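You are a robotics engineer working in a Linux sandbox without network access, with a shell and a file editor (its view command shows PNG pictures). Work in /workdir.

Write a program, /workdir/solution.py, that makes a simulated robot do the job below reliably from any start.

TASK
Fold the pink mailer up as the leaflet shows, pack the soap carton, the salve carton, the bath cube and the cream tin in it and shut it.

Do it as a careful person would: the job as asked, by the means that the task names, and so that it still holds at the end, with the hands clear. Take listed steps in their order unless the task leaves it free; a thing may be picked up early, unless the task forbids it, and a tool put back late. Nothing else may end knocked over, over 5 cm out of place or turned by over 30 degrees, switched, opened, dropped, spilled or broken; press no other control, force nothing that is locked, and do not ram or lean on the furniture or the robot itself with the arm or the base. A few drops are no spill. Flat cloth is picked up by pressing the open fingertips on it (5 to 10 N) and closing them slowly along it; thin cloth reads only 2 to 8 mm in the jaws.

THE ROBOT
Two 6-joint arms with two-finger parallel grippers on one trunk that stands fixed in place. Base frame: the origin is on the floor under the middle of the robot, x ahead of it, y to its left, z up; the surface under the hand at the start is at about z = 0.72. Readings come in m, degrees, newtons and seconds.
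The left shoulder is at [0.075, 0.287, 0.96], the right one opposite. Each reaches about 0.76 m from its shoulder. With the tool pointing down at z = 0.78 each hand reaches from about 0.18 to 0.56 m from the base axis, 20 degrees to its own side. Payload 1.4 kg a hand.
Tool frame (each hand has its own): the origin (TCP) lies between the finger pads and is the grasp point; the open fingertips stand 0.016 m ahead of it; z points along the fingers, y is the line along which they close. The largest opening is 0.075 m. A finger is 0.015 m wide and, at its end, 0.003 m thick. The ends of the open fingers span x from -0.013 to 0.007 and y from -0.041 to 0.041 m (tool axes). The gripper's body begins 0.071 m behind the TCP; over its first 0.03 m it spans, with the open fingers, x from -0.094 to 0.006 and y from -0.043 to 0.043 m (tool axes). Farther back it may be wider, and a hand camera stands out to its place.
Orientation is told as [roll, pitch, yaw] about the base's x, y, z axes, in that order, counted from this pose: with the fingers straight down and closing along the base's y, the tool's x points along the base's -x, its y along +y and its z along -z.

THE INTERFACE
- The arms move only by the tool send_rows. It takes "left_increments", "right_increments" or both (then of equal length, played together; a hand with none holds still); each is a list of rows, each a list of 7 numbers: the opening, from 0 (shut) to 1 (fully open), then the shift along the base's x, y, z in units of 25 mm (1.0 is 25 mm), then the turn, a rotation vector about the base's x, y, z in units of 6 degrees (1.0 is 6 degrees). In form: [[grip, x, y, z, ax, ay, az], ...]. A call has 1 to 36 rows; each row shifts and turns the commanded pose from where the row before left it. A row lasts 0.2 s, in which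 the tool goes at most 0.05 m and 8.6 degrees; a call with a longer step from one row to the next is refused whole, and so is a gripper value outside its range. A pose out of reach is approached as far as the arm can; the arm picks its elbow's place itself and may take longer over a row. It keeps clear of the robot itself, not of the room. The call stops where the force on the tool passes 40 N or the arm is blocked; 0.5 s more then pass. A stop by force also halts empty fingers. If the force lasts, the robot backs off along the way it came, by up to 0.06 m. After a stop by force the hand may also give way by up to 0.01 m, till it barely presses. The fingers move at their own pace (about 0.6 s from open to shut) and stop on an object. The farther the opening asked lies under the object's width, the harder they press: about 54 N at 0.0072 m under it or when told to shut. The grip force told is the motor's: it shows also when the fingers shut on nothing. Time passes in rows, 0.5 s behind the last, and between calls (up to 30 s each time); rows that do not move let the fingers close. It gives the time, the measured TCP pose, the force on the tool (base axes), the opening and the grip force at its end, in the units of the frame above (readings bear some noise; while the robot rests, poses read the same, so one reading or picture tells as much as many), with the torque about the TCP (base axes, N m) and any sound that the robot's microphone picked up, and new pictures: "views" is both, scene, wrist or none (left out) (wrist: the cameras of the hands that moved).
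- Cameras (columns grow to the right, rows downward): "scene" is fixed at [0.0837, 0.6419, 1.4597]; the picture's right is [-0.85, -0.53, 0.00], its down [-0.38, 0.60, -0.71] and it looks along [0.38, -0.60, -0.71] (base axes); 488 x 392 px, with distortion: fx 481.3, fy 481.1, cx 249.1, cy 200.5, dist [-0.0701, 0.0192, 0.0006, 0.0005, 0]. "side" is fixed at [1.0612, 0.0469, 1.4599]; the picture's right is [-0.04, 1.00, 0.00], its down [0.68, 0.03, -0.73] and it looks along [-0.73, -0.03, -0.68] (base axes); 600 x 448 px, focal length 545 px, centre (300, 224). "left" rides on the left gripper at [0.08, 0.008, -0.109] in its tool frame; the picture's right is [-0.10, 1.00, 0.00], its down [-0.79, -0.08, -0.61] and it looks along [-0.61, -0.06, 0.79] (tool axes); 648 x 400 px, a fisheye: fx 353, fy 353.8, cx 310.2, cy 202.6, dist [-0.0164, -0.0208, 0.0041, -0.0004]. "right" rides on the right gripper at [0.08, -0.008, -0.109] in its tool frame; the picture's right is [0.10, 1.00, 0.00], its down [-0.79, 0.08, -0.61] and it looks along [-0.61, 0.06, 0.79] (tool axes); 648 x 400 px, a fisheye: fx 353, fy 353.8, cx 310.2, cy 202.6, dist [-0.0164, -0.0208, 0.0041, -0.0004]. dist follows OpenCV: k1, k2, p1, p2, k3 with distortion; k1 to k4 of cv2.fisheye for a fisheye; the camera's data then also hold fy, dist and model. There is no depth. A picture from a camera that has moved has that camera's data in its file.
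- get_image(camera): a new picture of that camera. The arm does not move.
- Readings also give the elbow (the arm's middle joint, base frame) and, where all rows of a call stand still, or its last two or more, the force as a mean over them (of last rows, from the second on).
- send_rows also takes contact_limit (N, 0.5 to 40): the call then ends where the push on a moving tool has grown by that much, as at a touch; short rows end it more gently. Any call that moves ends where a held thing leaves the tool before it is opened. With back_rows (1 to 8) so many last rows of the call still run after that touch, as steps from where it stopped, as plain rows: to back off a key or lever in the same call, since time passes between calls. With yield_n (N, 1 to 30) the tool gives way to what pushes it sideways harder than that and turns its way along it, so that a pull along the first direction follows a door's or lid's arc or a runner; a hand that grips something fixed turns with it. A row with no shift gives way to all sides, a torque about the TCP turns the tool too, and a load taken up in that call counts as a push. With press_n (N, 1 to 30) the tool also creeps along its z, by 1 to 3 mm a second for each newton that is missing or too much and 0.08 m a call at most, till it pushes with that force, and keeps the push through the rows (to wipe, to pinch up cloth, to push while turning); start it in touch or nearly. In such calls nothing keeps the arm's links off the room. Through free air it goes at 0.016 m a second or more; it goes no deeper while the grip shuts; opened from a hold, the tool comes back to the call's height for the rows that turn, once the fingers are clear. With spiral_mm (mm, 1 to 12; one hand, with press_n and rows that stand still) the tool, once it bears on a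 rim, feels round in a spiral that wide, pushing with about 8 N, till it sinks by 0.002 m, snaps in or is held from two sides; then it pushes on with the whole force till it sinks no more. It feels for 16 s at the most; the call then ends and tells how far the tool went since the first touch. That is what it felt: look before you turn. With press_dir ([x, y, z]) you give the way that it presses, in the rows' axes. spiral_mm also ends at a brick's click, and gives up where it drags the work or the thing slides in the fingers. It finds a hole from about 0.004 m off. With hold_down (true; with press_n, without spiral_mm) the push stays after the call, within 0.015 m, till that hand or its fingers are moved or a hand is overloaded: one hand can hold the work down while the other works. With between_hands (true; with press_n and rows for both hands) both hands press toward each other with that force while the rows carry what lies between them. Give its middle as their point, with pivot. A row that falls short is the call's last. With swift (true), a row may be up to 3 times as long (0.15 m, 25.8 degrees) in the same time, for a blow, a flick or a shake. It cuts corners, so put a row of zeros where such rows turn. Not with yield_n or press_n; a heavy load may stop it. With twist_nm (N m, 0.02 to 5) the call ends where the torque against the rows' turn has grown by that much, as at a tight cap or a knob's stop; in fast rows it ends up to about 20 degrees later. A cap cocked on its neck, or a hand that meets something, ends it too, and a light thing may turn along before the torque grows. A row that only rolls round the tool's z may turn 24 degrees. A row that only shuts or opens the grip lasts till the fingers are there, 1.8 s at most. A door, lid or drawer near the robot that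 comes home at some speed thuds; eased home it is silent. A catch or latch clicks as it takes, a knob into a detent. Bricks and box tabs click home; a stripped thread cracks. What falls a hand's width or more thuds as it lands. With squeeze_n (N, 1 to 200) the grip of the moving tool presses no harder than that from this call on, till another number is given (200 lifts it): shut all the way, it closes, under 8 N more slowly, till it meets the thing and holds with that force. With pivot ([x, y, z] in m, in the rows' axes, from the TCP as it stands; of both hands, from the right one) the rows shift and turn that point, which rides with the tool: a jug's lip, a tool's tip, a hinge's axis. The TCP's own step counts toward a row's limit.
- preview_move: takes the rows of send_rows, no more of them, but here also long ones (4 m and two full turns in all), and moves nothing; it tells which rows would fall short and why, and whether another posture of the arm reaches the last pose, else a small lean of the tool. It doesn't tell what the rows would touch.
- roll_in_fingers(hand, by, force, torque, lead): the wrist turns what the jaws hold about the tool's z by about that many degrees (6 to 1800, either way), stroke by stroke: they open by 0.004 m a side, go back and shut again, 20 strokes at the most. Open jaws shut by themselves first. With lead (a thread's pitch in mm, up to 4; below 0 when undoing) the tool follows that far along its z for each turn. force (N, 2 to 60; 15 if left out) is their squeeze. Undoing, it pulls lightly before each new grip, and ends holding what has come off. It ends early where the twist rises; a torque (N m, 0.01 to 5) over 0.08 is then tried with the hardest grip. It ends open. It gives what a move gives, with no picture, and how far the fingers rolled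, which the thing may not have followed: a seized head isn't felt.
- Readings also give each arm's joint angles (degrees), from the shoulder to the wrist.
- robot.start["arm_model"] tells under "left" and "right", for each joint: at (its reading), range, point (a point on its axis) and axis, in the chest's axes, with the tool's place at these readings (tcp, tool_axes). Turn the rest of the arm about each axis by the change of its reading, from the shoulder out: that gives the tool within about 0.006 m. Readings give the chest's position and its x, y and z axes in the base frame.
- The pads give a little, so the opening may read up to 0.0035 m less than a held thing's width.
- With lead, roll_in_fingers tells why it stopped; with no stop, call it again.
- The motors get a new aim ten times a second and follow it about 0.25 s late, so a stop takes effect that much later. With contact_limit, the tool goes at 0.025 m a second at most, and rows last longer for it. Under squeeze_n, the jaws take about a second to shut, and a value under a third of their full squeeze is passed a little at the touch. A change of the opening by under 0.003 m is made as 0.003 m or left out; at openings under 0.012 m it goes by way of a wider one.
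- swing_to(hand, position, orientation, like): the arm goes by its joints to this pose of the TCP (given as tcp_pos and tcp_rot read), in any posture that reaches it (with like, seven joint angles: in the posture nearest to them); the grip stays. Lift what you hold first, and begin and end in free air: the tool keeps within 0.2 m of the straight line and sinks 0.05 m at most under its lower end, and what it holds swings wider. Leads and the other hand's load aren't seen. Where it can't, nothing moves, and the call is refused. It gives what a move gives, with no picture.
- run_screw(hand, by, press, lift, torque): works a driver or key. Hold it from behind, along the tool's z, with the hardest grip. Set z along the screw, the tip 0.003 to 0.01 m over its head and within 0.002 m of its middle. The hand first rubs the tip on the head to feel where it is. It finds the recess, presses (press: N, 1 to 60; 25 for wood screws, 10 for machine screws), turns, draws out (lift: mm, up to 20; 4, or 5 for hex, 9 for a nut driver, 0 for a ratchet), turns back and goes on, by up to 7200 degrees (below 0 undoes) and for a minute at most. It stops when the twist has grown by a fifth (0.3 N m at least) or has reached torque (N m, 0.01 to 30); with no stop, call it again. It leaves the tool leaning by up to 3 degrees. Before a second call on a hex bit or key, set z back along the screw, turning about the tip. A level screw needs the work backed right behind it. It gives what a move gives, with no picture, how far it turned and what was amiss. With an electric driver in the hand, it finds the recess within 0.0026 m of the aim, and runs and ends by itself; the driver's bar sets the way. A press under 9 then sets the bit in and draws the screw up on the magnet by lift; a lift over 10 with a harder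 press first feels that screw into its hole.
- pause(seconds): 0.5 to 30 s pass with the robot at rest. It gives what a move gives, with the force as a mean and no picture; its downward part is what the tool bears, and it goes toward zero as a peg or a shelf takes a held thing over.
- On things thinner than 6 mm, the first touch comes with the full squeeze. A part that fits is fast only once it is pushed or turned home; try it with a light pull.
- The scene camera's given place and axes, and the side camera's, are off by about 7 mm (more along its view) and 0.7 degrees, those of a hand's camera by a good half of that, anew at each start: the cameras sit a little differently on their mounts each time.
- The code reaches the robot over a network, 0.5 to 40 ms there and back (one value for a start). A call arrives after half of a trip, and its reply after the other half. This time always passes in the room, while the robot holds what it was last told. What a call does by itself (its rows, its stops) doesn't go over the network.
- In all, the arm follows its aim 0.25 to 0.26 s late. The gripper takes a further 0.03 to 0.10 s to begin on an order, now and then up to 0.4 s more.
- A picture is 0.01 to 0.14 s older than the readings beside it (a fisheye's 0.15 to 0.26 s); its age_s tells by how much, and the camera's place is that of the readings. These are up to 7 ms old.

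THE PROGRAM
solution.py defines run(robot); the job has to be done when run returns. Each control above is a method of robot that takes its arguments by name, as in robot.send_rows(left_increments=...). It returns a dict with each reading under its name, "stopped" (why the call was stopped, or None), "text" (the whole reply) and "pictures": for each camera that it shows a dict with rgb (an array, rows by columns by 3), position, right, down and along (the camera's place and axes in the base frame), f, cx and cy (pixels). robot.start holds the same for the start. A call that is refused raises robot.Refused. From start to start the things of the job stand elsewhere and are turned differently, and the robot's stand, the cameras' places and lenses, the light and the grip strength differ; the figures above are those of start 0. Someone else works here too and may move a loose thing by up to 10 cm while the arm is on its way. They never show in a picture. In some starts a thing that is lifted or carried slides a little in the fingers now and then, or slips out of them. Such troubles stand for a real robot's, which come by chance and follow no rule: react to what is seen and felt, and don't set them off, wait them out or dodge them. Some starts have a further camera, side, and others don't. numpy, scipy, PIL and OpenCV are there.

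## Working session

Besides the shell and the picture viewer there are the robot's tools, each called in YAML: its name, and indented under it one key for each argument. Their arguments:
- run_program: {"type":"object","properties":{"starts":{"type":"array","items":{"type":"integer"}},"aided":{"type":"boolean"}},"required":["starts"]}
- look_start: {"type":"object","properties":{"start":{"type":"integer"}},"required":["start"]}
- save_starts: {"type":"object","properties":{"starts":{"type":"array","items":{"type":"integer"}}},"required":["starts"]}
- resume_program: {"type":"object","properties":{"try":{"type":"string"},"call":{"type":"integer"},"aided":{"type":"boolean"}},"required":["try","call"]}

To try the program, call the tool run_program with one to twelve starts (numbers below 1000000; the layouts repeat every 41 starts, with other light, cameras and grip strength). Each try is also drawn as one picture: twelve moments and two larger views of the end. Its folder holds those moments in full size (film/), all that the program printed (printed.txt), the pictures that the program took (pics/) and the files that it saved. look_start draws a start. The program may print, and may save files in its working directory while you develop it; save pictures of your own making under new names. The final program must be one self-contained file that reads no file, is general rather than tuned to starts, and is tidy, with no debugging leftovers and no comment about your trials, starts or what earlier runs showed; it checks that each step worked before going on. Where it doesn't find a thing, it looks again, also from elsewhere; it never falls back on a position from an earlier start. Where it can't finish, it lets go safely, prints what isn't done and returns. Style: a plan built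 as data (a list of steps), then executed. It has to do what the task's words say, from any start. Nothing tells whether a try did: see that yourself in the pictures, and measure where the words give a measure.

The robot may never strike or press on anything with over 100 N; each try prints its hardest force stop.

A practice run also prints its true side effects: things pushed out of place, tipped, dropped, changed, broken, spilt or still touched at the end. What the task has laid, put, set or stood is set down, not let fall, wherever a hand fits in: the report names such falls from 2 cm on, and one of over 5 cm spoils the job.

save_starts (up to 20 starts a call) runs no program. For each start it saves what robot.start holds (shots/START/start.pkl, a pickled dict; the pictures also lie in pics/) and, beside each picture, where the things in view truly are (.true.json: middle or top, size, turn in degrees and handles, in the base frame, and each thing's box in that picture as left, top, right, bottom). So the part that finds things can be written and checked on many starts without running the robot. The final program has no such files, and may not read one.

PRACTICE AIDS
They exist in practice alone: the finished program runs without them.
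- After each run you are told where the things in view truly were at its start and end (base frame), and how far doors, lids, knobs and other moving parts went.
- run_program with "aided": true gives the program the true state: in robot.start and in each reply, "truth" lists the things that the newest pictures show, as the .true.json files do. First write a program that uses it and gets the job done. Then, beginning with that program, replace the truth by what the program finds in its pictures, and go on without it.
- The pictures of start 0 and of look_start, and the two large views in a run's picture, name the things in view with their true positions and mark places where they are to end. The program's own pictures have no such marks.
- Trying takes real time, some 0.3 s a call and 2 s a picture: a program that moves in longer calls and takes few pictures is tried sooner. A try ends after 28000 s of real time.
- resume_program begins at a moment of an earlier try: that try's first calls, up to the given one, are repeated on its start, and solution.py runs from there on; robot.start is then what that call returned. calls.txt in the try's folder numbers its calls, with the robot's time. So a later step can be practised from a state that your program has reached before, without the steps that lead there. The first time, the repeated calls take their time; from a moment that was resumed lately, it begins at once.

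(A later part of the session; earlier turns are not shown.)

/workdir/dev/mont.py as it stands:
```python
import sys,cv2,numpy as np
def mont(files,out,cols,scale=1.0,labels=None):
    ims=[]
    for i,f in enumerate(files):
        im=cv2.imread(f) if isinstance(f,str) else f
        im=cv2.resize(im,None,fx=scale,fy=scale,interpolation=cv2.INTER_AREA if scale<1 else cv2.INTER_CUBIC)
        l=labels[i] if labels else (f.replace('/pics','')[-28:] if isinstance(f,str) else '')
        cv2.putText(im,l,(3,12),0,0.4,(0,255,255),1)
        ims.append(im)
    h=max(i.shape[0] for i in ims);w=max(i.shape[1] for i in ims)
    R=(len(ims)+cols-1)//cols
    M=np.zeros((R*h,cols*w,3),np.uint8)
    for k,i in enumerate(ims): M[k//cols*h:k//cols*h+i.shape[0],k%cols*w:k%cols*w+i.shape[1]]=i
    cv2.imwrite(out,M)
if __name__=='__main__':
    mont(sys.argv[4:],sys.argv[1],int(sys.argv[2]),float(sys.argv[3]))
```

View /tmp/a.png

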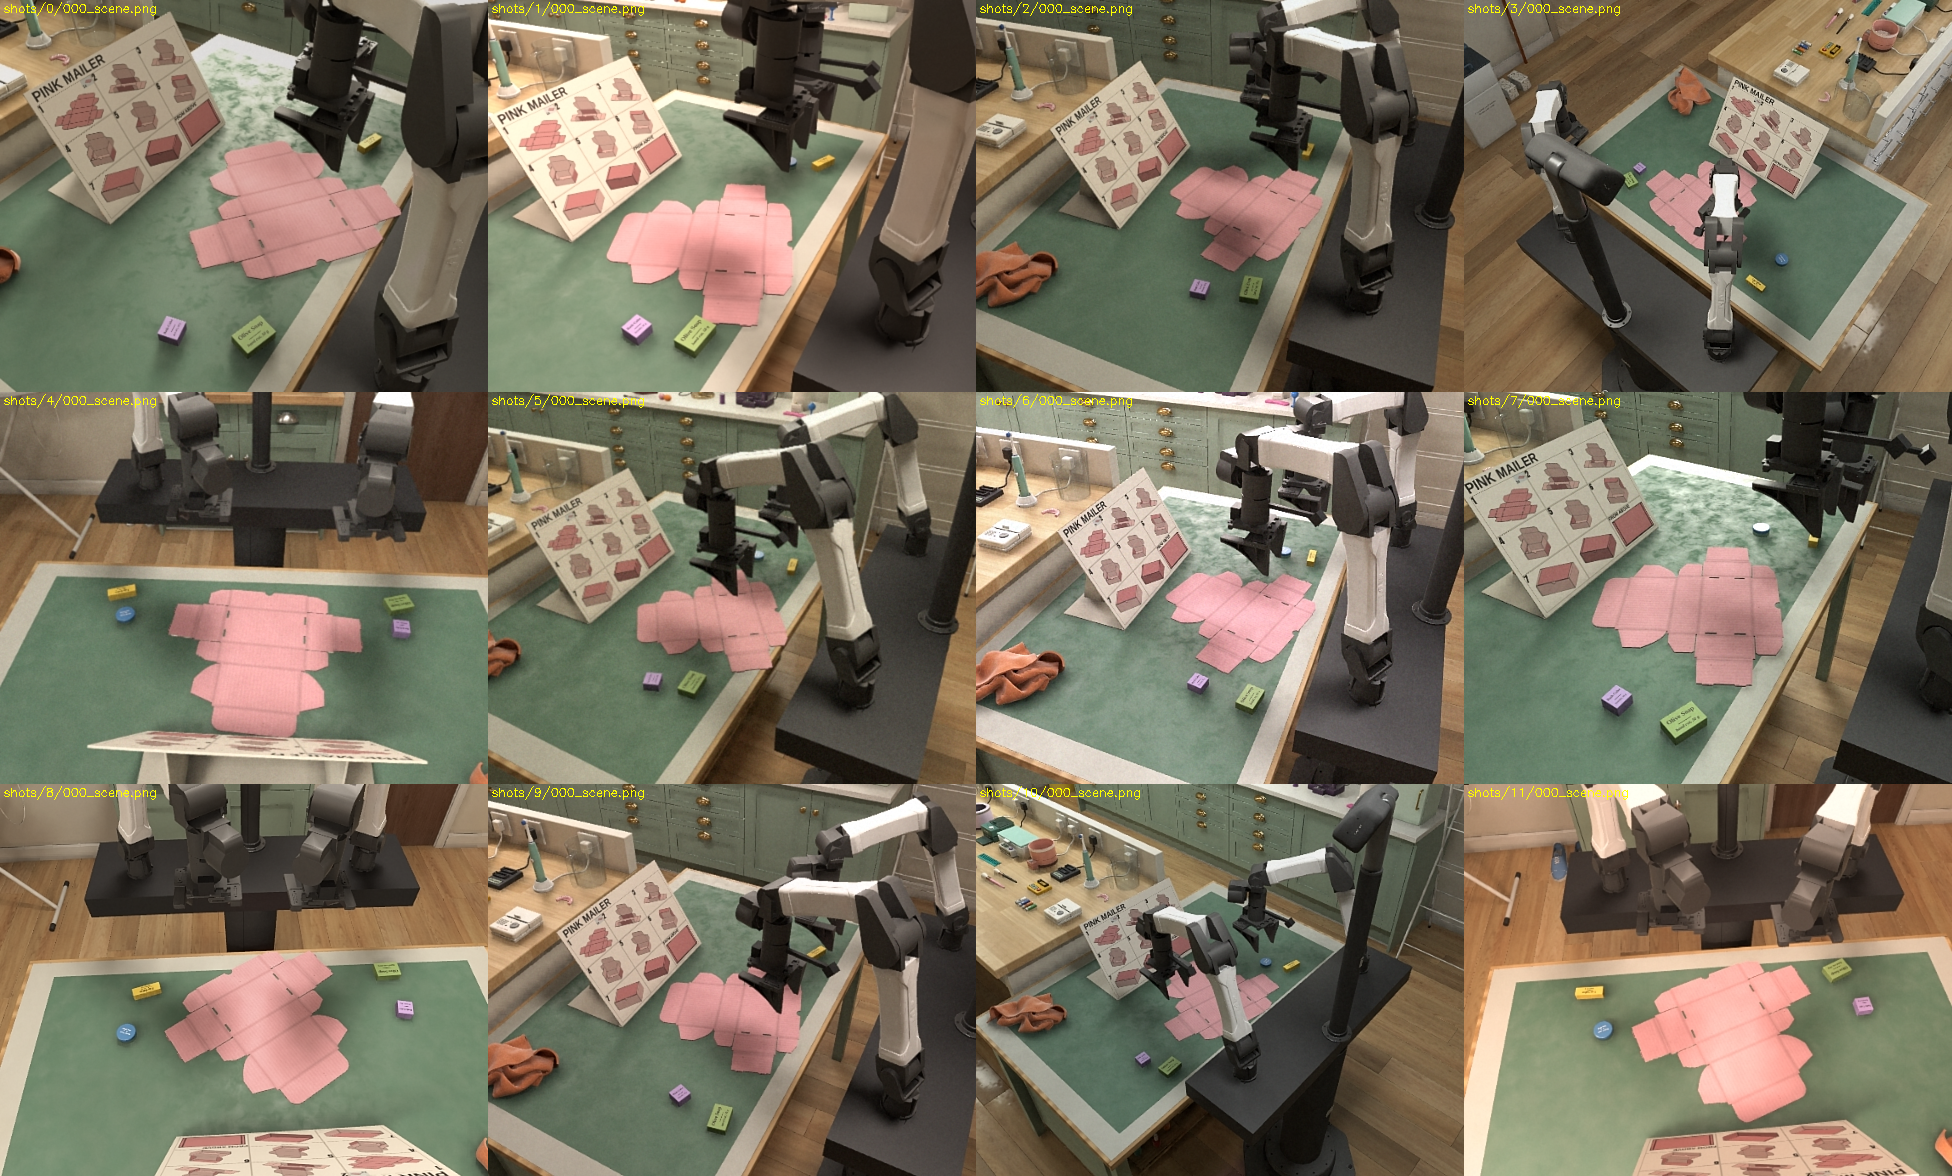

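```bash
cd /workdir; cat > dev/parts.py <<'E'
import json,glob,pickle,numpy as np,collections
P=collections.defaultdict(lambda:collections.defaultdict(list))
for s in range(40):
    T={}
    for f in glob.glob(f'shots/{s}/pics/*.true.json'):
        for t in json.load(open(f))['things']: T[t['name']]=t
    m=T['pink mailer']; c=np.array(m['centre']); a=np.radians(m['yaw'])
    R=np.array([[np.cos(a),-np.sin(a),0],[np.sin(a),np.cos(a),0],[0,0,1]])
    for n,t in T.items():
        if 'mailer' in n:
            for k in ['centre','pivot','top']:
                if k in t: P[n][k].append(R.T@(np.array(t[k])-c)*1000)
            if 'axis' in t: P[n]['axis'].append(R.T@t['axis'])
            if 'handles' in t: P[n]['h'].append(R.T@(np.array(t['handles'][0])-c)*1000)
            if 'shut_open' in t: P[n]['so'].append(t['shut_open'])
for n in sorted(P):
    print(n,{k:(np.mean(v,0).round(1).tolist(),len(v)) for k,v in P[n].items()})
E
python3 dev/parts.py
python3 - <<'E'
import cv2
im=cv2.imread('/workdir/shots/7/pics/000_scene.png')[20:230,0:210]
cv2.imwrite('/tmp/a.png',cv2.resize(im,None,fx=5,fy=5,interpolation=cv2.INTER_CUBIC))
E
```

```text
pink mailer {'centre': ([0.0, 0.0, 0.0], 40)}
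pink mailer back wall {'centre': ([-0.2, 83.1, 0.0], 16), 'pivot': ([-0.1, 54.1, 0.0], 16), 'axis': ([1.0, 0.0, 0.0], 16), 'so': ([90.0, 0.0], 16)}
pink mailer front wall {'centre': ([0.1, -82.8, 0.0], 37), 'pivot': ([0.1, -54.1, 0.0], 37), 'axis': ([-1.0, -0.0, 0.0], 37), 'so': ([90.0, 0.0], 37)}
pink mailer inside {'top': ([0.0, 4.0, 2.0], 40)}
pink mailer left back ear {'centre': ([-118.8, 81.5, 0.0], 17), 'pivot': ([-95.1, 83.7, 0.0], 17), 'axis': ([-0.0, 1.0, 0.0], 17), 'h': ([-137.0, 77.4, 0.0], 17), 'so': ([90.0, 0.0], 17)}
pink mailer left front ear {'centre': ([-118.5, -81.7, 0.0], 38), 'pivot': ([-94.8, -83.9, 0.0], 38), 'axis': ([-0.0, 1.0, 0.0], 38), 'h': ([-136.7, -77.9, 0.0], 38), 'so': ([90.0, 0.0], 38)}
pink mailer left inner wall {'centre': ([-191.6, -0.3, 0.0], 30), 'pivot': ([-163.1, -0.4, 0.0], 30), 'axis': ([-0.0, 1.0, 0.0], 30), 'h': ([-212.4, -0.4, 0.0], 30), 'so': ([90.0, 0.0], 30)}
pink mailer left lid wing {'centre': ([-108.3, 164.6, 0.0], 6), 'pivot': ([-87.1, 162.5, 0.0], 6), 'axis': ([-0.0, 1.0, 0.0], 6), 'h': ([-128.2, 175.4, 0.0], 6), 'so': ([90.0, 0.0], 6)}
pink mailer left outer wall {'centre': ([-127.5, -0.2, 0.0], 32), 'pivot': ([-98.3, -0.1, 0.0], 32), 'axis': ([-0.0, 1.0, 0.0], 32), 'so': ([90.0, 0.0], 32)}
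pink mailer left wall top {'centre': ([-159.8, -0.3, 0.0], 32), 'pivot': ([-156.3, -0.4, 0.0], 32), 'axis': ([-0.0, 1.0, 0.0], 32), 'so': ([90.0, 0.0], 32)}
pink mailer lid {'centre': ([-0.5, 164.3, 0.0], 5), 'pivot': ([-0.3, 111.7, 0.0], 5), 'axis': ([1.0, 0.0, 0.0], 5), 'so': ([90.0, 0.0], 5)}
pink mailer right back ear {'centre': ([118.3, 81.7, 0.0], 26), 'pivot': ([94.7, 83.8, 0.0], 26), 'axis': ([0.0, -1.0, 0.0], 26), 'h': ([136.7, 77.9, 0.0], 26), 'so': ([90.0, 0.0], 26)}
pink mailer right front ear {'centre': ([118.8, -81.5, 0.0], 40), 'pivot': ([95.1, -83.5, 0.0], 40), 'axis': ([0.0, -1.0, 0.0], 40), 'h': ([137.0, -77.6, 0.0], 40), 'so': ([90.0, 0.0], 40)}
pink mailer right inner wall {'centre': ([191.7, 0.3, 0.0], 34), 'pivot': ([163.0, 0.3, 0.0], 34), 'axis': ([0.0, -1.0, 0.0], 34), 'h': ([212.3, 0.5, 0.0], 34), 'so': ([90.0, 0.0], 34)}
pink mailer right lid wing {'centre': ([108.1, 165.0, 0.0], 9), 'pivot': ([86.9, 162.9, 0.0], 9), 'axis': ([-0.0, -1.0, 0.0], 9), 'h': ([127.6, 176.0, 0.0], 9), 'so': ([90.0, 0.0], 9)}
pink mailer right outer wall {'centre': ([127.5, 0.3, 0.0], 40), 'pivot': ([98.3, 0.1, 0.0], 40), 'axis': ([0.0, -1.0, 0.0], 40), 'so': ([90.0, 0.0], 40)}
pink mailer right wall top {'centre': ([159.9, 0.2, 0.0], 37), 'pivot': ([156.2, 0.2, 0.0], 37), 'axis': ([0.0, -1.0, 0.0], 37), 'so': ([90.0, 0.0], 37)}
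pink mailer tuck flap {'centre': ([-1.9, 241.7, 0.0], 1), 'pivot': ([-1.2, 216.2, 0.0], 1), 'axis': ([1.0, 0.0, 0.0], 1), 'h': ([-1.8, 259.1, 0.0], 1), 'so': ([90.0, 0.0], 1)}
```

View /tmp/a.png

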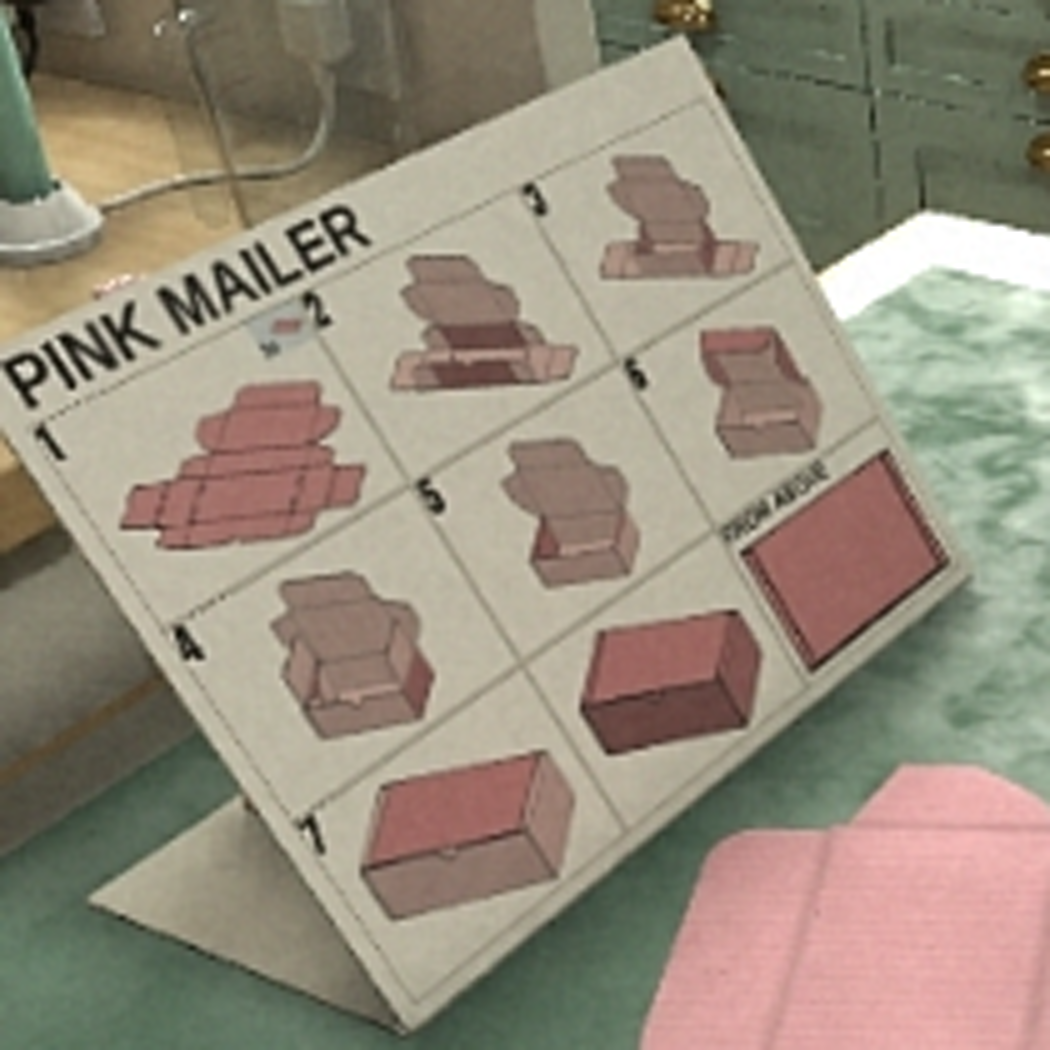

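```bash
cd /workdir; cat > dev/cam.py <<'E'
import numpy as np, cv2, json, glob, pickle
from scipy.spatial.transform import Rotation as Rot
def campose(p):
    R=np.array([p['right'],p['down'],p['along']],float).T
    u,s,vt=np.linalg.svd(R); T=np.eye(4); T[:3,:3]=u@vt; T[:3,3]=p['position']; return T
def proj(p,X,T=None):
    T=campose(p) if T is None else T
    Y=(np.asarray(X,float)-T[:3,3])@T[:3,:3]
    f=p['f'];fy=p.get('fy',f);d=p.get('dist')
    if p.get('model')=='fisheye':
        r=np.hypot(Y[...,0],Y[...,1])+1e-12; th=np.arctan2(r,Y[...,2]); t2=th*th
        s=th*(1+t2*(d[0]+t2*(d[1]+t2*(d[2]+t2*d[3]))))/r
        x=Y[...,0]*s;y=Y[...,1]*s
    else:
        x=Y[...,0]/Y[...,2];y=Y[...,1]/Y[...,2]
        if d is not None:
            r2=x*x+y*y;k=1+r2*(d[0]+r2*(d[1]+r2*d[4]))
            x,y=x*k+2*d[2]*x*y+d[3]*(r2+2*x*x),y*k+d[2]*(r2+2*y*y)+2*d[3]*x*y
    return np.stack([f*x+p['cx'],fy*y+p['cy']],-1)
def load(s):
    d=pickle.load(open(f'/workdir/shots/{s}/start.pkl','rb'));T={}
    for f in glob.glob(f'/workdir/shots/{s}/pics/*.true.json'):
        for t in json.load(open(f))['things']: T[t['name']]=t
    return d,T
def mframe(T):
    m=T['pink mailer'];M=np.eye(4);M[:3,:3]=Rot.from_euler('z',m['yaw'],degrees=True).as_matrix();M[:3,3]=m['centre'];M[2,3]=0.72;return M
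def rect(p,M,ur=(-.25,.25),vr=(-.14,.29),z=0.003,res=0.0005,T=None):
    u=np.arange(ur[0],ur[1],res);v=np.arange(vr[1],vr[0],-res)
    U,V=np.meshgrid(u,v);X=np.stack([U,V,0*U+z],-1)@M[:3,:3].T+M[:3,3]
    q=proj(p,X,T).astype(np.float32)
    return cv2.remap(p['rgb'],q[...,0],q[...,1],cv2.INTER_CUBIC)
E
cat > /tmp/t.py <<'E'
import sys; sys.path.insert(0,'/workdir/dev')
from cam import *; from mont import mont
ims=[]
for s in [4,8]:
    d,T=load(s);M=mframe(T)
    for c in ['scene','left','right']:
        im=rect(d['pictures'][c],M,res=0.0008)[...,::-1].copy()
        P=lambda u,v:(int((u+.25)/.0008),int((.29-v)/.0008))
        cv2.rectangle(im,P(-.098,.054),P(.098,-.054),(255,0,0),1)
        ims.append(im)
mont(ims,'/tmp/a.png',3)
E
python3 /tmp/t.py
```

```text
(no output)
```

View /tmp/a.png

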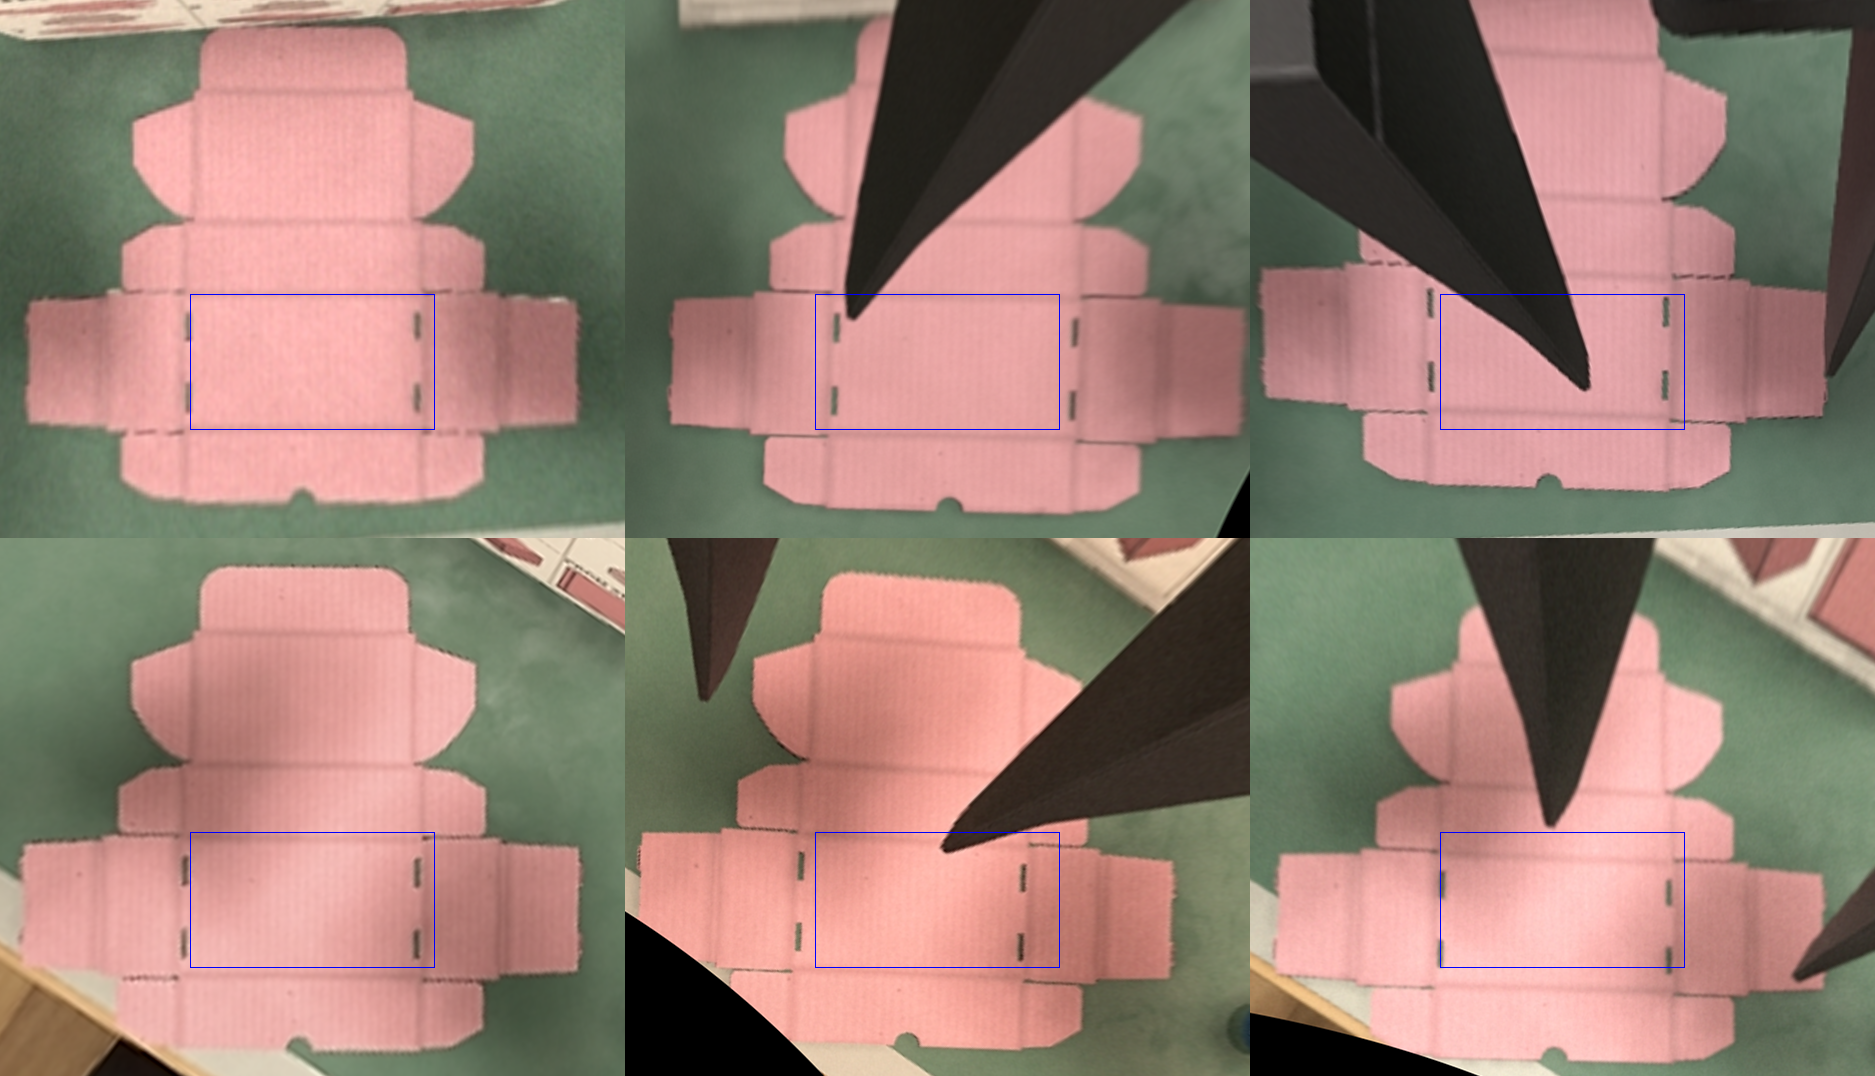

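```bash
cd /workdir; cat > solution.py <<'E'
import numpy as np, pickle, os, sys, time
from scipy.spatial.transform import Rotation as Rot
R0=np.diag([-1.,1,-1])
def pose(r,h):
    T=np.eye(4);T[:3,3]=r[h+'_tcp_pos'];T[:3,:3]=Rot.from_euler('xyz',r[h+'_tcp_rot'],degrees=True).as_matrix()@R0;return T
def run(robot):
    print(os.getcwd(),os.path.exists('/workdir/dev/cam.py'),dir(robot))
    log=[robot.start]
    cmd={h:pose(robot.start,h) for h in ('left','right')}
    def go(h,p,rpy,g=1,views='none',n=None,**k):
        R=Rot.from_euler('xyz',rpy,degrees=True).as_matrix()@R0
        d=np.array(p)-cmd[h][:3,3];w=Rot.from_matrix(R@cmd[h][:3,:3].T).as_rotvec(degrees=True)
        n=n or int(max(np.linalg.norm(d)/.03,np.linalg.norm(w)/7))+1
        t=time.time()
        r=robot.send_rows(**{h+'_increments':[[g,*(d/n/.025),*(w/n/6)]]*n},views=views,**k)
        cmd[h][:3,3]=p;cmd[h][:3,:3]=R
        print(h,p,rpy,'->',r[h+'_tcp_pos'],r[h+'_tcp_rot'],r[h+'_contact_force'],r[h+'_joint angles'],r['stopped'],round(time.time()-t,2))
        log.append(r);return r
    r=go('left',[.25,.3,1.0],[0,0,0]);print(r['text'],r.keys())
    r=go('left',[.25,.3,1.0],[0,0,0])
    r=go('left',[.25,.3,1.0],[0,0,0])
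    for i in range(5): go('left',[.25+.002*(i+1),.3,1.0],[0,0,0])
    for i in range(5): go('left',[.26,.3,1.0-.002*(i+1)],[0,0,0])
    for i in range(5): go('left',[.26,.3,.99+.002*(i+1)],[0,0,0])
    r=go('right',[.50,0.03,.90],[0,-30,0],views='wrist');print(r['text'])
    go('right',[.47,0.03,.90],[0,20,0],views='wrist')
    go('right',[.50,0.03,.80],[0,35,0],views='wrist')
    go('right',[.40,-.10,.78],[0,35,0],views='wrist')
    go('right',[.55,-.08,.78],[0,30,0],views='wrist')
    go('right',[.35,-.15,.85],[0,0,0],views='both')
    go('left',[.35,.05,.85],[0,-20,-90],views='both')
    go('right',[.35,-.15,.85],[0,0,90],g=0,views='both')
    r=robot.get_image(camera='left');print(r['text'],r.keys())
    print(robot.preview_move(left_increments=[[1,30,0,0,0,0,0]])['text'])
    pickle.dump(log,open('log.pkl','wb'))
E
```

```text
(no output)
```

run_program:
  starts: [4]
  aided: true

```text
start 4: the program ran to its end; ended at 30 s after 28 calls; force stops 0; side effects: none; picture: runs/003_start4/film.png
truly, at the start (base frame, m): pink mailer middle [0.45, 0.028, 0.721], turned -94.0 degrees; soap carton middle [0.372, 0.35, 0.73], turned -73.0 degrees; pink mailer inside top [0.454, 0.028, 0.723], turned -94.0 degrees; salve carton middle [0.362, -0.332, 0.73], turned -71.0 degrees; bath cube middle [0.449, 0.34, 0.731], turned -96.0 degrees; cream tin middle [0.438, -0.304, 0.729], turned -70.0 degrees; pink mailer right front ear middle [0.36, -0.085, 0.721], turned to -0.0 degrees (shut 90.0, open 0.0); pink mailer left front ear middle [0.376, 0.152, 0.721], turned to -0.0 degrees (shut 90.0, open 0.0); pink mailer left inner wall middle [0.463, 0.219, 0.721], turned to 0.0 degrees (shut 90.0, open 0.0); pink mailer left wall top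 middle [0.461, 0.188, 0.721], turned to 0.0 degrees (shut 90.0, open 0.0); pink mailer left outer wall middle [0.458, 0.155, 0.721], turned to -0.0 degrees (shut 90.0, open 0.0); pink mailer right wall top middle [0.439, -0.131, 0.721], turned to 0.0 degrees (shut 90.0, open 0.0); pink mailer right outer wall middle [0.441, -0.099, 0.721], turned to -0.0 degrees (shut 90.0, open 0.0); pink mailer right inner wall middle [0.437, -0.163, 0.721], turned to 0.0 degrees (shut 90.0, open 0.0); pink mailer front wall middle [0.367, 0.034, 0.721], turned to 0.0 degrees (shut 90.0, open 0.0); pink mailer left back ear middle [0.539, 0.141, 0.721], turned to 0.0 degrees (shut 90.0, open 0.0)
truly, at the end (base frame, m): pink mailer middle [0.45, 0.028, 0.721], turned -94.0 degrees; soap carton middle [0.372, 0.35, 0.73], turned -73.0 degrees; pink mailer inside top [0.454, 0.028, 0.723], turned -94.0 degrees; salve carton middle [0.362, -0.332, 0.73], turned -71.0 degrees; bath cube middle [0.449, 0.34, 0.731], turned -96.0 degrees; cream tin middle [0.438, -0.304, 0.729], turned -70.0 degrees; pink mailer front wall middle [0.367, 0.034, 0.721], turned to 0.0 degrees (shut 90.0, open 0.0); pink mailer left front ear middle [0.376, 0.152, 0.721], turned to -0.0 degrees (shut 90.0, open 0.0); pink mailer left outer wall middle [0.458, 0.155, 0.721], turned to -0.0 degrees (shut 90.0, open 0.0); pink mailer right front ear middle [0.36, -0.085, 0.721], turned to -0.0 degrees (shut 90.0, open 0.0); pink mailer left wall top middle [0.461, 0.188, 0.721], turned to 0.0 degrees (shut 90.0, open 0.0); pink mailer right outer wall middle [0.441, -0.099, 0.721], turned to -0.0 degrees (shut 90.0, open 0.0); pink mailer back wall middle [0.533, 0.022, 0.721], turned to -0.0 degrees (shut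 90.0, open 0.0); pink mailer left inner wall middle [0.463, 0.219, 0.721], turned to 0.0 degrees (shut 90.0, open 0.0); pink mailer right inner wall middle [0.437, -0.163, 0.721], turned to 0.0 degrees (shut 90.0, open 0.0); pink mailer right wall top middle [0.439, -0.131, 0.721], turned to 0.0 degrees (shut 90.0, open 0.0)
truly, parts that move: pink mailer right front ear turns from 90 (shut) to 0 (open) degrees: -0 at the start, -0 to -0 on the way, -0 at the end; pink mailer left front ear turns from 90 (shut) to 0 (open) degrees: -0 at the start, -0 to -0 on the way, -0 at the end; pink mailer left inner wall turns from 90 (shut) to 0 (open) degrees: 0 at the start, 0 to 0 on the way, 0 at the end; pink mailer left wall top turns from 90 (shut) to 0 (open) degrees: 0 at the start, 0 to 0 on the way, 0 at the end; pink mailer left outer wall turns from 90 (shut) to 0 (open) degrees: -0 at the start, -0 to -0 on the way, -0 at the end; pink mailer right wall top turns from 90 (shut) to 0 (open) degrees: 0 at the start, 0 to 0 on the way, 0 at the end; pink mailer right outer wall turns from 90 (shut) to 0 (open) degrees: -0 at the start, -0 to -0 on the way, -0 at the end; pink mailer right inner wall turns from 90 (shut) to 0 (open) degrees: 0 at the start, 0 to 0 on the way, 0 at the end
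0.2596, 0.3003, 0.9964] [-0.1, 0.1, 0.0] [-1.0, -0.4, -0.8] [-0.1, -6.0, 0.0, 106.6, 79.6, 89.9, -0.1] None 0.71
left [0.26, 0.3, 1.0] [0, 0, 0] -> [0.259, 0.3002, 0.9973] [-0.1, 0.2, 0.0] [-1.4, 0.2, -1.4] [-0.1, -6.1, 0.0, 106.4, 79.9, 89.9, -0.1] None 0.66
right [0.5, 0.03, 0.9] [0, -30, 0] -> [0.4998, 0.0297, 0.9042] [0.7, -30.1, -0.6] [-5.8, -5.5, -0.9] [39.7, 53.1, 0.0, 46.4, 56.3, 108.3, 36.2] None 3.14
t: 16.1
left_tcp_pos: [0.2591, 0.3003, 0.9974]
left_tcp_rot: [-0.1, 0.2, 0.0]
left_contact_force: [-0.2, -0.9, -0.4]
left_wrist_torque: [-0.02, 0.0, -0.01]
left_grip_width: 0.0749
left_grasp_force: 0.1
left_joint angles: [-0.2, -6.1, 0.0, 106.4, 79.9, 89.9, -0.1]
left_elbow: [0.0519, 0.3, 1.223]
right_tcp_pos: [0.4998, 0.0297, 0.9042]
right_tcp_rot: [0.7, -30.1, -0.6]
right_contact_force: [-5.8, -5.5, -0.9]
right_wrist_torque: [0.05, 0.01, 0.04]
right_grip_width: 0.0749
right_grasp_force: 0.0
right_joint angles: [39.7, 53.1, 0.0, 46.4, 56.3, 108.3, 36.2]
right_elbow: [0.238, -0.152, 1.1191]
right joints allow a turn about the tool's z of: [80.0, -160.0]
chest position: [-0.0, -0.0001, 0.96]
chest axes: [[1.0, 0.0, 0.0], [0.0, 1.0, 0.0], [0.0, 0.0, 1.0]]
right [0.47, 0.03, 0.9] [0, 20, 0] -> [0.4965, 0.0343, 0.908] [0.8, -24.5, 0.2] [-3.2, -3.1, 0.2] [39.2, 65.3, 0.0, 20.8, 73.9, 104.5, 36.2] None 2.53
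right [0.5, 0.03, 0.8] [0, 35, 0] -> [0.4927, 0.0276, 0.8914] [-0.7, -22.0, 0.5] [-1.3, -0.6, -0.7] [38.7, 66.4, 0.0, 21.9, 74.5, 103.9, 36.2] None 1.66
right [0.4, -0.1, 0.78] [0, 35, 0] -> [0.3951, -0.1023, 0.8744] [-0.2, -22.4, 0.0] [3.6, 3.2, -0.3] [32.4, 20.2, 0.0, 105.2, 35.5, 102.0, 30.5] None 2.66
right [0.55, -0.08, 0.78] [0, 30, 0] -> [0.5445, -0.0833, 0.8785] [0.4, -28.1, -0.4] [-6.8, -2.7, -0.6] [25.9, 46.6, 0.0, 63.7, 43.9, 101.6, 23.5] None 1.98
right [0.35, -0.15, 0.85] [0, 0, 0] -> [0.3437, -0.1529, 0.9438] [-0.7, -56.6, 0.6] [2.8, 2.4, 0.8] [41.2, -19.3, 0.0, 143.6, 7.0, 123.6, 25.5] None 2.68
left [0.35, 0.05, 0.85] [0, -20, -90] -> [0.3491, 0.0545, 0.8512] [-0.2, -19.5, -89.3] [-3.0, 1.0, 0.1] [38.6, 23.7, 0.0, 105.2, 38.6, 74.9, -49.0] None 3.63
right [0.35, -0.15, 0.85] [0, 0, 90] -> [0.3434, -0.1528, 0.9445] [-0.3, -57.1, 90.0] [0.9, 0.7, 0.4] [6.4, 2.5, 0.0, 119.5, 47.7, 33.5, -77.9] None 3.59
taken dict_keys(['stopped', 'text', 'taken', 'truth', 'pictures'])
left hand would fall short: row 1 (row 1: the arm can't take that pose from this posture; short by 0.563 m and 0.0 degrees; no clear posture reaches the last pose from here)
```

```bash
cd /workdir; ls runs/003_start4 runs/003_start4/*/; head -c 3800 runs/003_start4/printed.txt; head -5 runs/003_start4/calls.txt | cut -c1-300
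```

```text
runs/003_start4:
calls.txt
film
film.png
log.pkl
pics
printed.txt
solution.py

runs/003_start4/film/:
00_0s.png
01_5s.png
02_5s.png
03_11s.png
04_16s.png
05_21s.png
06_21s.png
07_23s.png
08_27s.png
09_30s.png
10_30s.png
11_30s.png

runs/003_start4/pics/:
000_left.json
000_left.png
000_right.json
000_right.png
000_scene.json
000_scene.png
000_side.json
000_side.png
021_right.json
021_right.png
023_right.json
023_right.png
024_right.json
024_right.png
025_right.json
025_right.png
026_right.json
026_right.png
028_right.json
028_right.png
028_scene.json
028_scene.png
029_left.json
029_left.png
029_scene.json
029_scene.png
030_right.json
030_right.png
030_scene.json
030_scene.png
031_left.json
031_left.png
/workdir/runs/003_start4 True ['Refused', '__class__', '__delattr__', '__dict__', '__dir__', '__doc__', '__eq__', '__firstlineno__', '__format__', '__ge__', '__getattr__', '__getattribute__', '__getstate__', '__gt__', '__hash__', '__init__', '__init_subclass__', '__le__', '__lt__', '__module__', '__ne__', '__new__', '__reduce__', '__reduce_ex__', '__repr__', '__setattr__', '__sizeof__', '__static_attributes__', '__str__', '__subclasshook__', '__weakref__', '_answer', '_n', 'start']
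left [0.25, 0.3, 1.0] [0, 0, 0] -> [0.2534, 0.2995, 0.9987] [-0.1, 0.0, 0.2] [0.0, -0.9, 0.3] [0.0, -7.5, 0.0, 107.3, 80.1, 89.9, 0.2] None 1.48
t: 1.8
left_tcp_pos: [0.2534, 0.2995, 0.9987]
left_tcp_rot: [-0.1, 0.0, 0.2]
left_contact_force: [0.0, -0.9, 0.3]
left_wrist_torque: [-0.03, -0.03, 0.06]
left_grip_width: 0.0749
left_grasp_force: 0.2
left_joint angles: [0.0, -7.5, 0.0, 107.3, 80.1, 89.9, 0.2]
left_elbow: [0.046, 0.2999, 1.2219]
right_tcp_pos: [0.3157, -0.1069, 0.944]
right_tcp_rot: [0.7, -0.2, 0.0]
right_contact_force: [0.4, 0.1, -0.8]
right_wrist_torque: [0.03, -0.02, -0.01]
right_grip_width: 0.0749
right_grasp_force: 0.0
right_joint angles: [32.6, 18.5, 0.0, 91.2, 69.8, 89.5, 32.6]
right_elbow: [0.1469, -0.2442, 1.2101]
left joints allow a turn about the tool's z of: [130.0, -130.0]
chest position: [-0.0, -0.0001, 0.96]
chest axes: [[1.0, 0.0, 0.0], [0.0, 1.0, 0.0], [0.0, 0.0, 1.0]] dict_keys(['stopped', 'text', 't', 'left_tcp_pos', 'left_tcp_rot', 'left_contact_force', 'left_wrist_torque', 'left_grip_width', 'left_grasp_force', 'left_joint angles', 'left_elbow', 'right_tcp_pos', 'right_tcp_rot', 'right_contact_force', 'right_wrist_torque', 'right_grip_width', 'right_grasp_force', 'right_joint angles', 'right_elbow', "left joints allow a turn about the tool's z of", 'chest position', 'chest axes', 'truth', 'pictures'])
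left [0.25, 0.3, 1.0] [0, 0, 0] -> [0.2534, 0.2994, 0.9987] [-0.1, 0.0, 0.2] [0.1, -0.9, 0.9] [0.0, -7.5, 0.0, 107.3, 80.1, 89.9, 0.2] None 0.62
left [0.25, 0.3, 1.0] [0, 0, 0] -> [0.2534, 0.2995, 0.9987] [-0.1, 0.0, 0.2] [1.4, 0.7, 0.4] [0.0, -7.5, 0.0, 107.3, 80.1, 89.9, 0.2] None 0.63
left [0.252, 0.3, 1.0] [0, 0, 0] -> [0.2535, 0.2996, 0.9986] [-0.1, 0.0, 0.2] [0.9, -0.4, -0.4] [0.0, -7.5, 0.0, 107.3, 80.1, 89.9, 0.2] None 0.6
left [0.254, 0.3, 1.0] [0, 0, 0] -> [0.2534, 0.2998, 0.9985] [-0.1, 0.1, 0.2] [-1.8, -0.1, -2.0] [-0.1, -7.4, 0.0, 107.3, 80.2, 89.9, 0.1] None 0.6
left [0.256, 0.3, 1.0] [0, 0, 0] -> [0.2549, 0.3, 0.9984] [-0.1, 0.1, 0.1] [-2.9, -0.2, -1.9] [-0.1, -7.1, 0.0, 107.0, 80.1, 89.9, 0.0] None 0.57
left [0.258, 0.3, 1.0] [0, 0, 0] -> [0.2571, 0.3, 0.9987] [-0.1, 0.1, 0.1] [-3.2, 0.7, -2.0] [-0.1, -6.5, 0.0, 106.5, 80.1, 89.9, 0.0] None 0.95
left [0.26, 0.3, 1.0] [0, 0, 0] -> [0.2593, 0.3005, 0.9988] [-0.1, 0.1, 0.1] [-1.5, -1.6, -1.5] [-0.3, -6.0, 0.0, 106.0, 80.1, 89.9, -0.1] None 0.63
left [0.26, 0.3, 0.998] [0, 0, 0] -> [0.2595, 0.3003, 0.9987] [-0.1, 0.1, 0.1] [-0.2, 0.7, 0.3] [-0.2, -6.0, 0.0, 106.1, 80.0, 89.9, -0.1] None 0.6
left [0.26, 0.3, 0.996] [0, 0, 0] -> [0.2602, 0.3, 0.9972] [-0.1, -0.1, 0.0] [0.1, 0.3, 0.0] [0.0, -6.1, 0.0, 106.4, 79.6, 89.9, -0.1] None 0.63
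left [0.26, 0.3, 0.994] [0, 0, 0] -> [0.2609, 0.3006, 0.9953] [-0.1, -0.2, 0.1] [1.3, -0.6, 1.2] [-0.2, -6.0, 0.0, 106.8, 79.1, 89.9, -0.1] None 0.62
left [0.26, 0.3, 0.992] [0, 0, 0] -> [0.2608, 0.3002, 0.9934] [-0.1, -0.2, 0.0] [0.3, 0.2, 0.6] [-0.1, -6.0, 0.0, 107.2, 78.6, 89.9, -0.1] None 0.6
left [0.26, 0.3, 0.99] [0, 0, 0] -> [0.261, 0.3006, 0.9925] [-0.1, -0.2, 0.1] [0.3, -0.1, 0.9] [-0.2, -6.0, 0.0, 107.5, 78.4, 89.9, -0.1] None 0.59
left [0.26, 0.3, 0.992] [0, 0, 0] -> [0.2608, 0.3002, 0.9925] [-0.1, -0.1, 0.0] [-0.6, 0.0, 0.1] [-0.1, -6.1, 0.0, 107.4, 78.5, 89.9, -0.1] None 0.61
left [0.26, 0.3, 0.994] [0, 0, 0] -> [0.2601, 0.31 1.8 s send_rows
2 2.5 s send_rows
3 3.2 s send_rows
4 3.9 s send_rows
5 4.6 s send_rows
```

```bash
cd /workdir; python3 - <<'E'
import pickle
L=pickle.load(open('runs/003_start4/log.pkl','rb'))
print(L[20]['text'][:600]); print(L[20]['stopped'], L[20].keys())
E
P=runs/003_start4/pics; python3 dev/mont.py /tmp/a.png 3 1 $P/021_right.png $P/025_right.png $P/026_right.png $P/028_right.png $P/029_left.png $P/031_left.png $P/028_scene.png $P/029_scene.png $P/030_scene.png
```

```text
t: 17.0
left_tcp_pos: [0.2591, 0.3002, 0.9974]
left_tcp_rot: [-0.1, 0.2, 0.0]
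left_contact_force: [-0.2, 0.2, -1.4]
left_wrist_torque: [0.0, -0.04, 0.0]
left_grip_width: 0.0749
left_grasp_force: 0.0
left_joint angles: [-0.1, -6.1, 0.0, 106.4, 79.9, 89.9, -0.1]
left_elbow: [0.0519, 0.3, 1.223]
right_tcp_pos: [0.4965, 0.0343, 0.908]
right_tcp_rot: [0.8, -24.5, 0.2]
right_contact_force: [-3.2, -3.1, 0.2]
right_wrist_torque: [0.04, -0.04, -0.02]
right_grip_width: 0.0749
right_grasp_force: 0.1
right_joint angles: [39.2, 65.3, 0.0, 20.8, 73.9, 104.5, 36.2]
right_elbow: [0.2611, -0.136, 1.0699]
right
None dict_keys(['stopped', 'text', 't', 'left_tcp_pos', 'left_tcp_rot', 'left_contact_force', 'left_wrist_torque', 'left_grip_width', 'left_grasp_force', 'left_joint angles', 'left_elbow', 'right_tcp_pos', 'right_tcp_rot', 'right_contact_force', 'right_wrist_torque', 'right_grip_width', 'right_grasp_force', 'right_joint angles', 'right_elbow', 'right hand out of reach, approached as far as the arm can', "right joints allow a turn about the tool's z of", 'chest position', 'chest axes', 'truth', 'pictures'])
```

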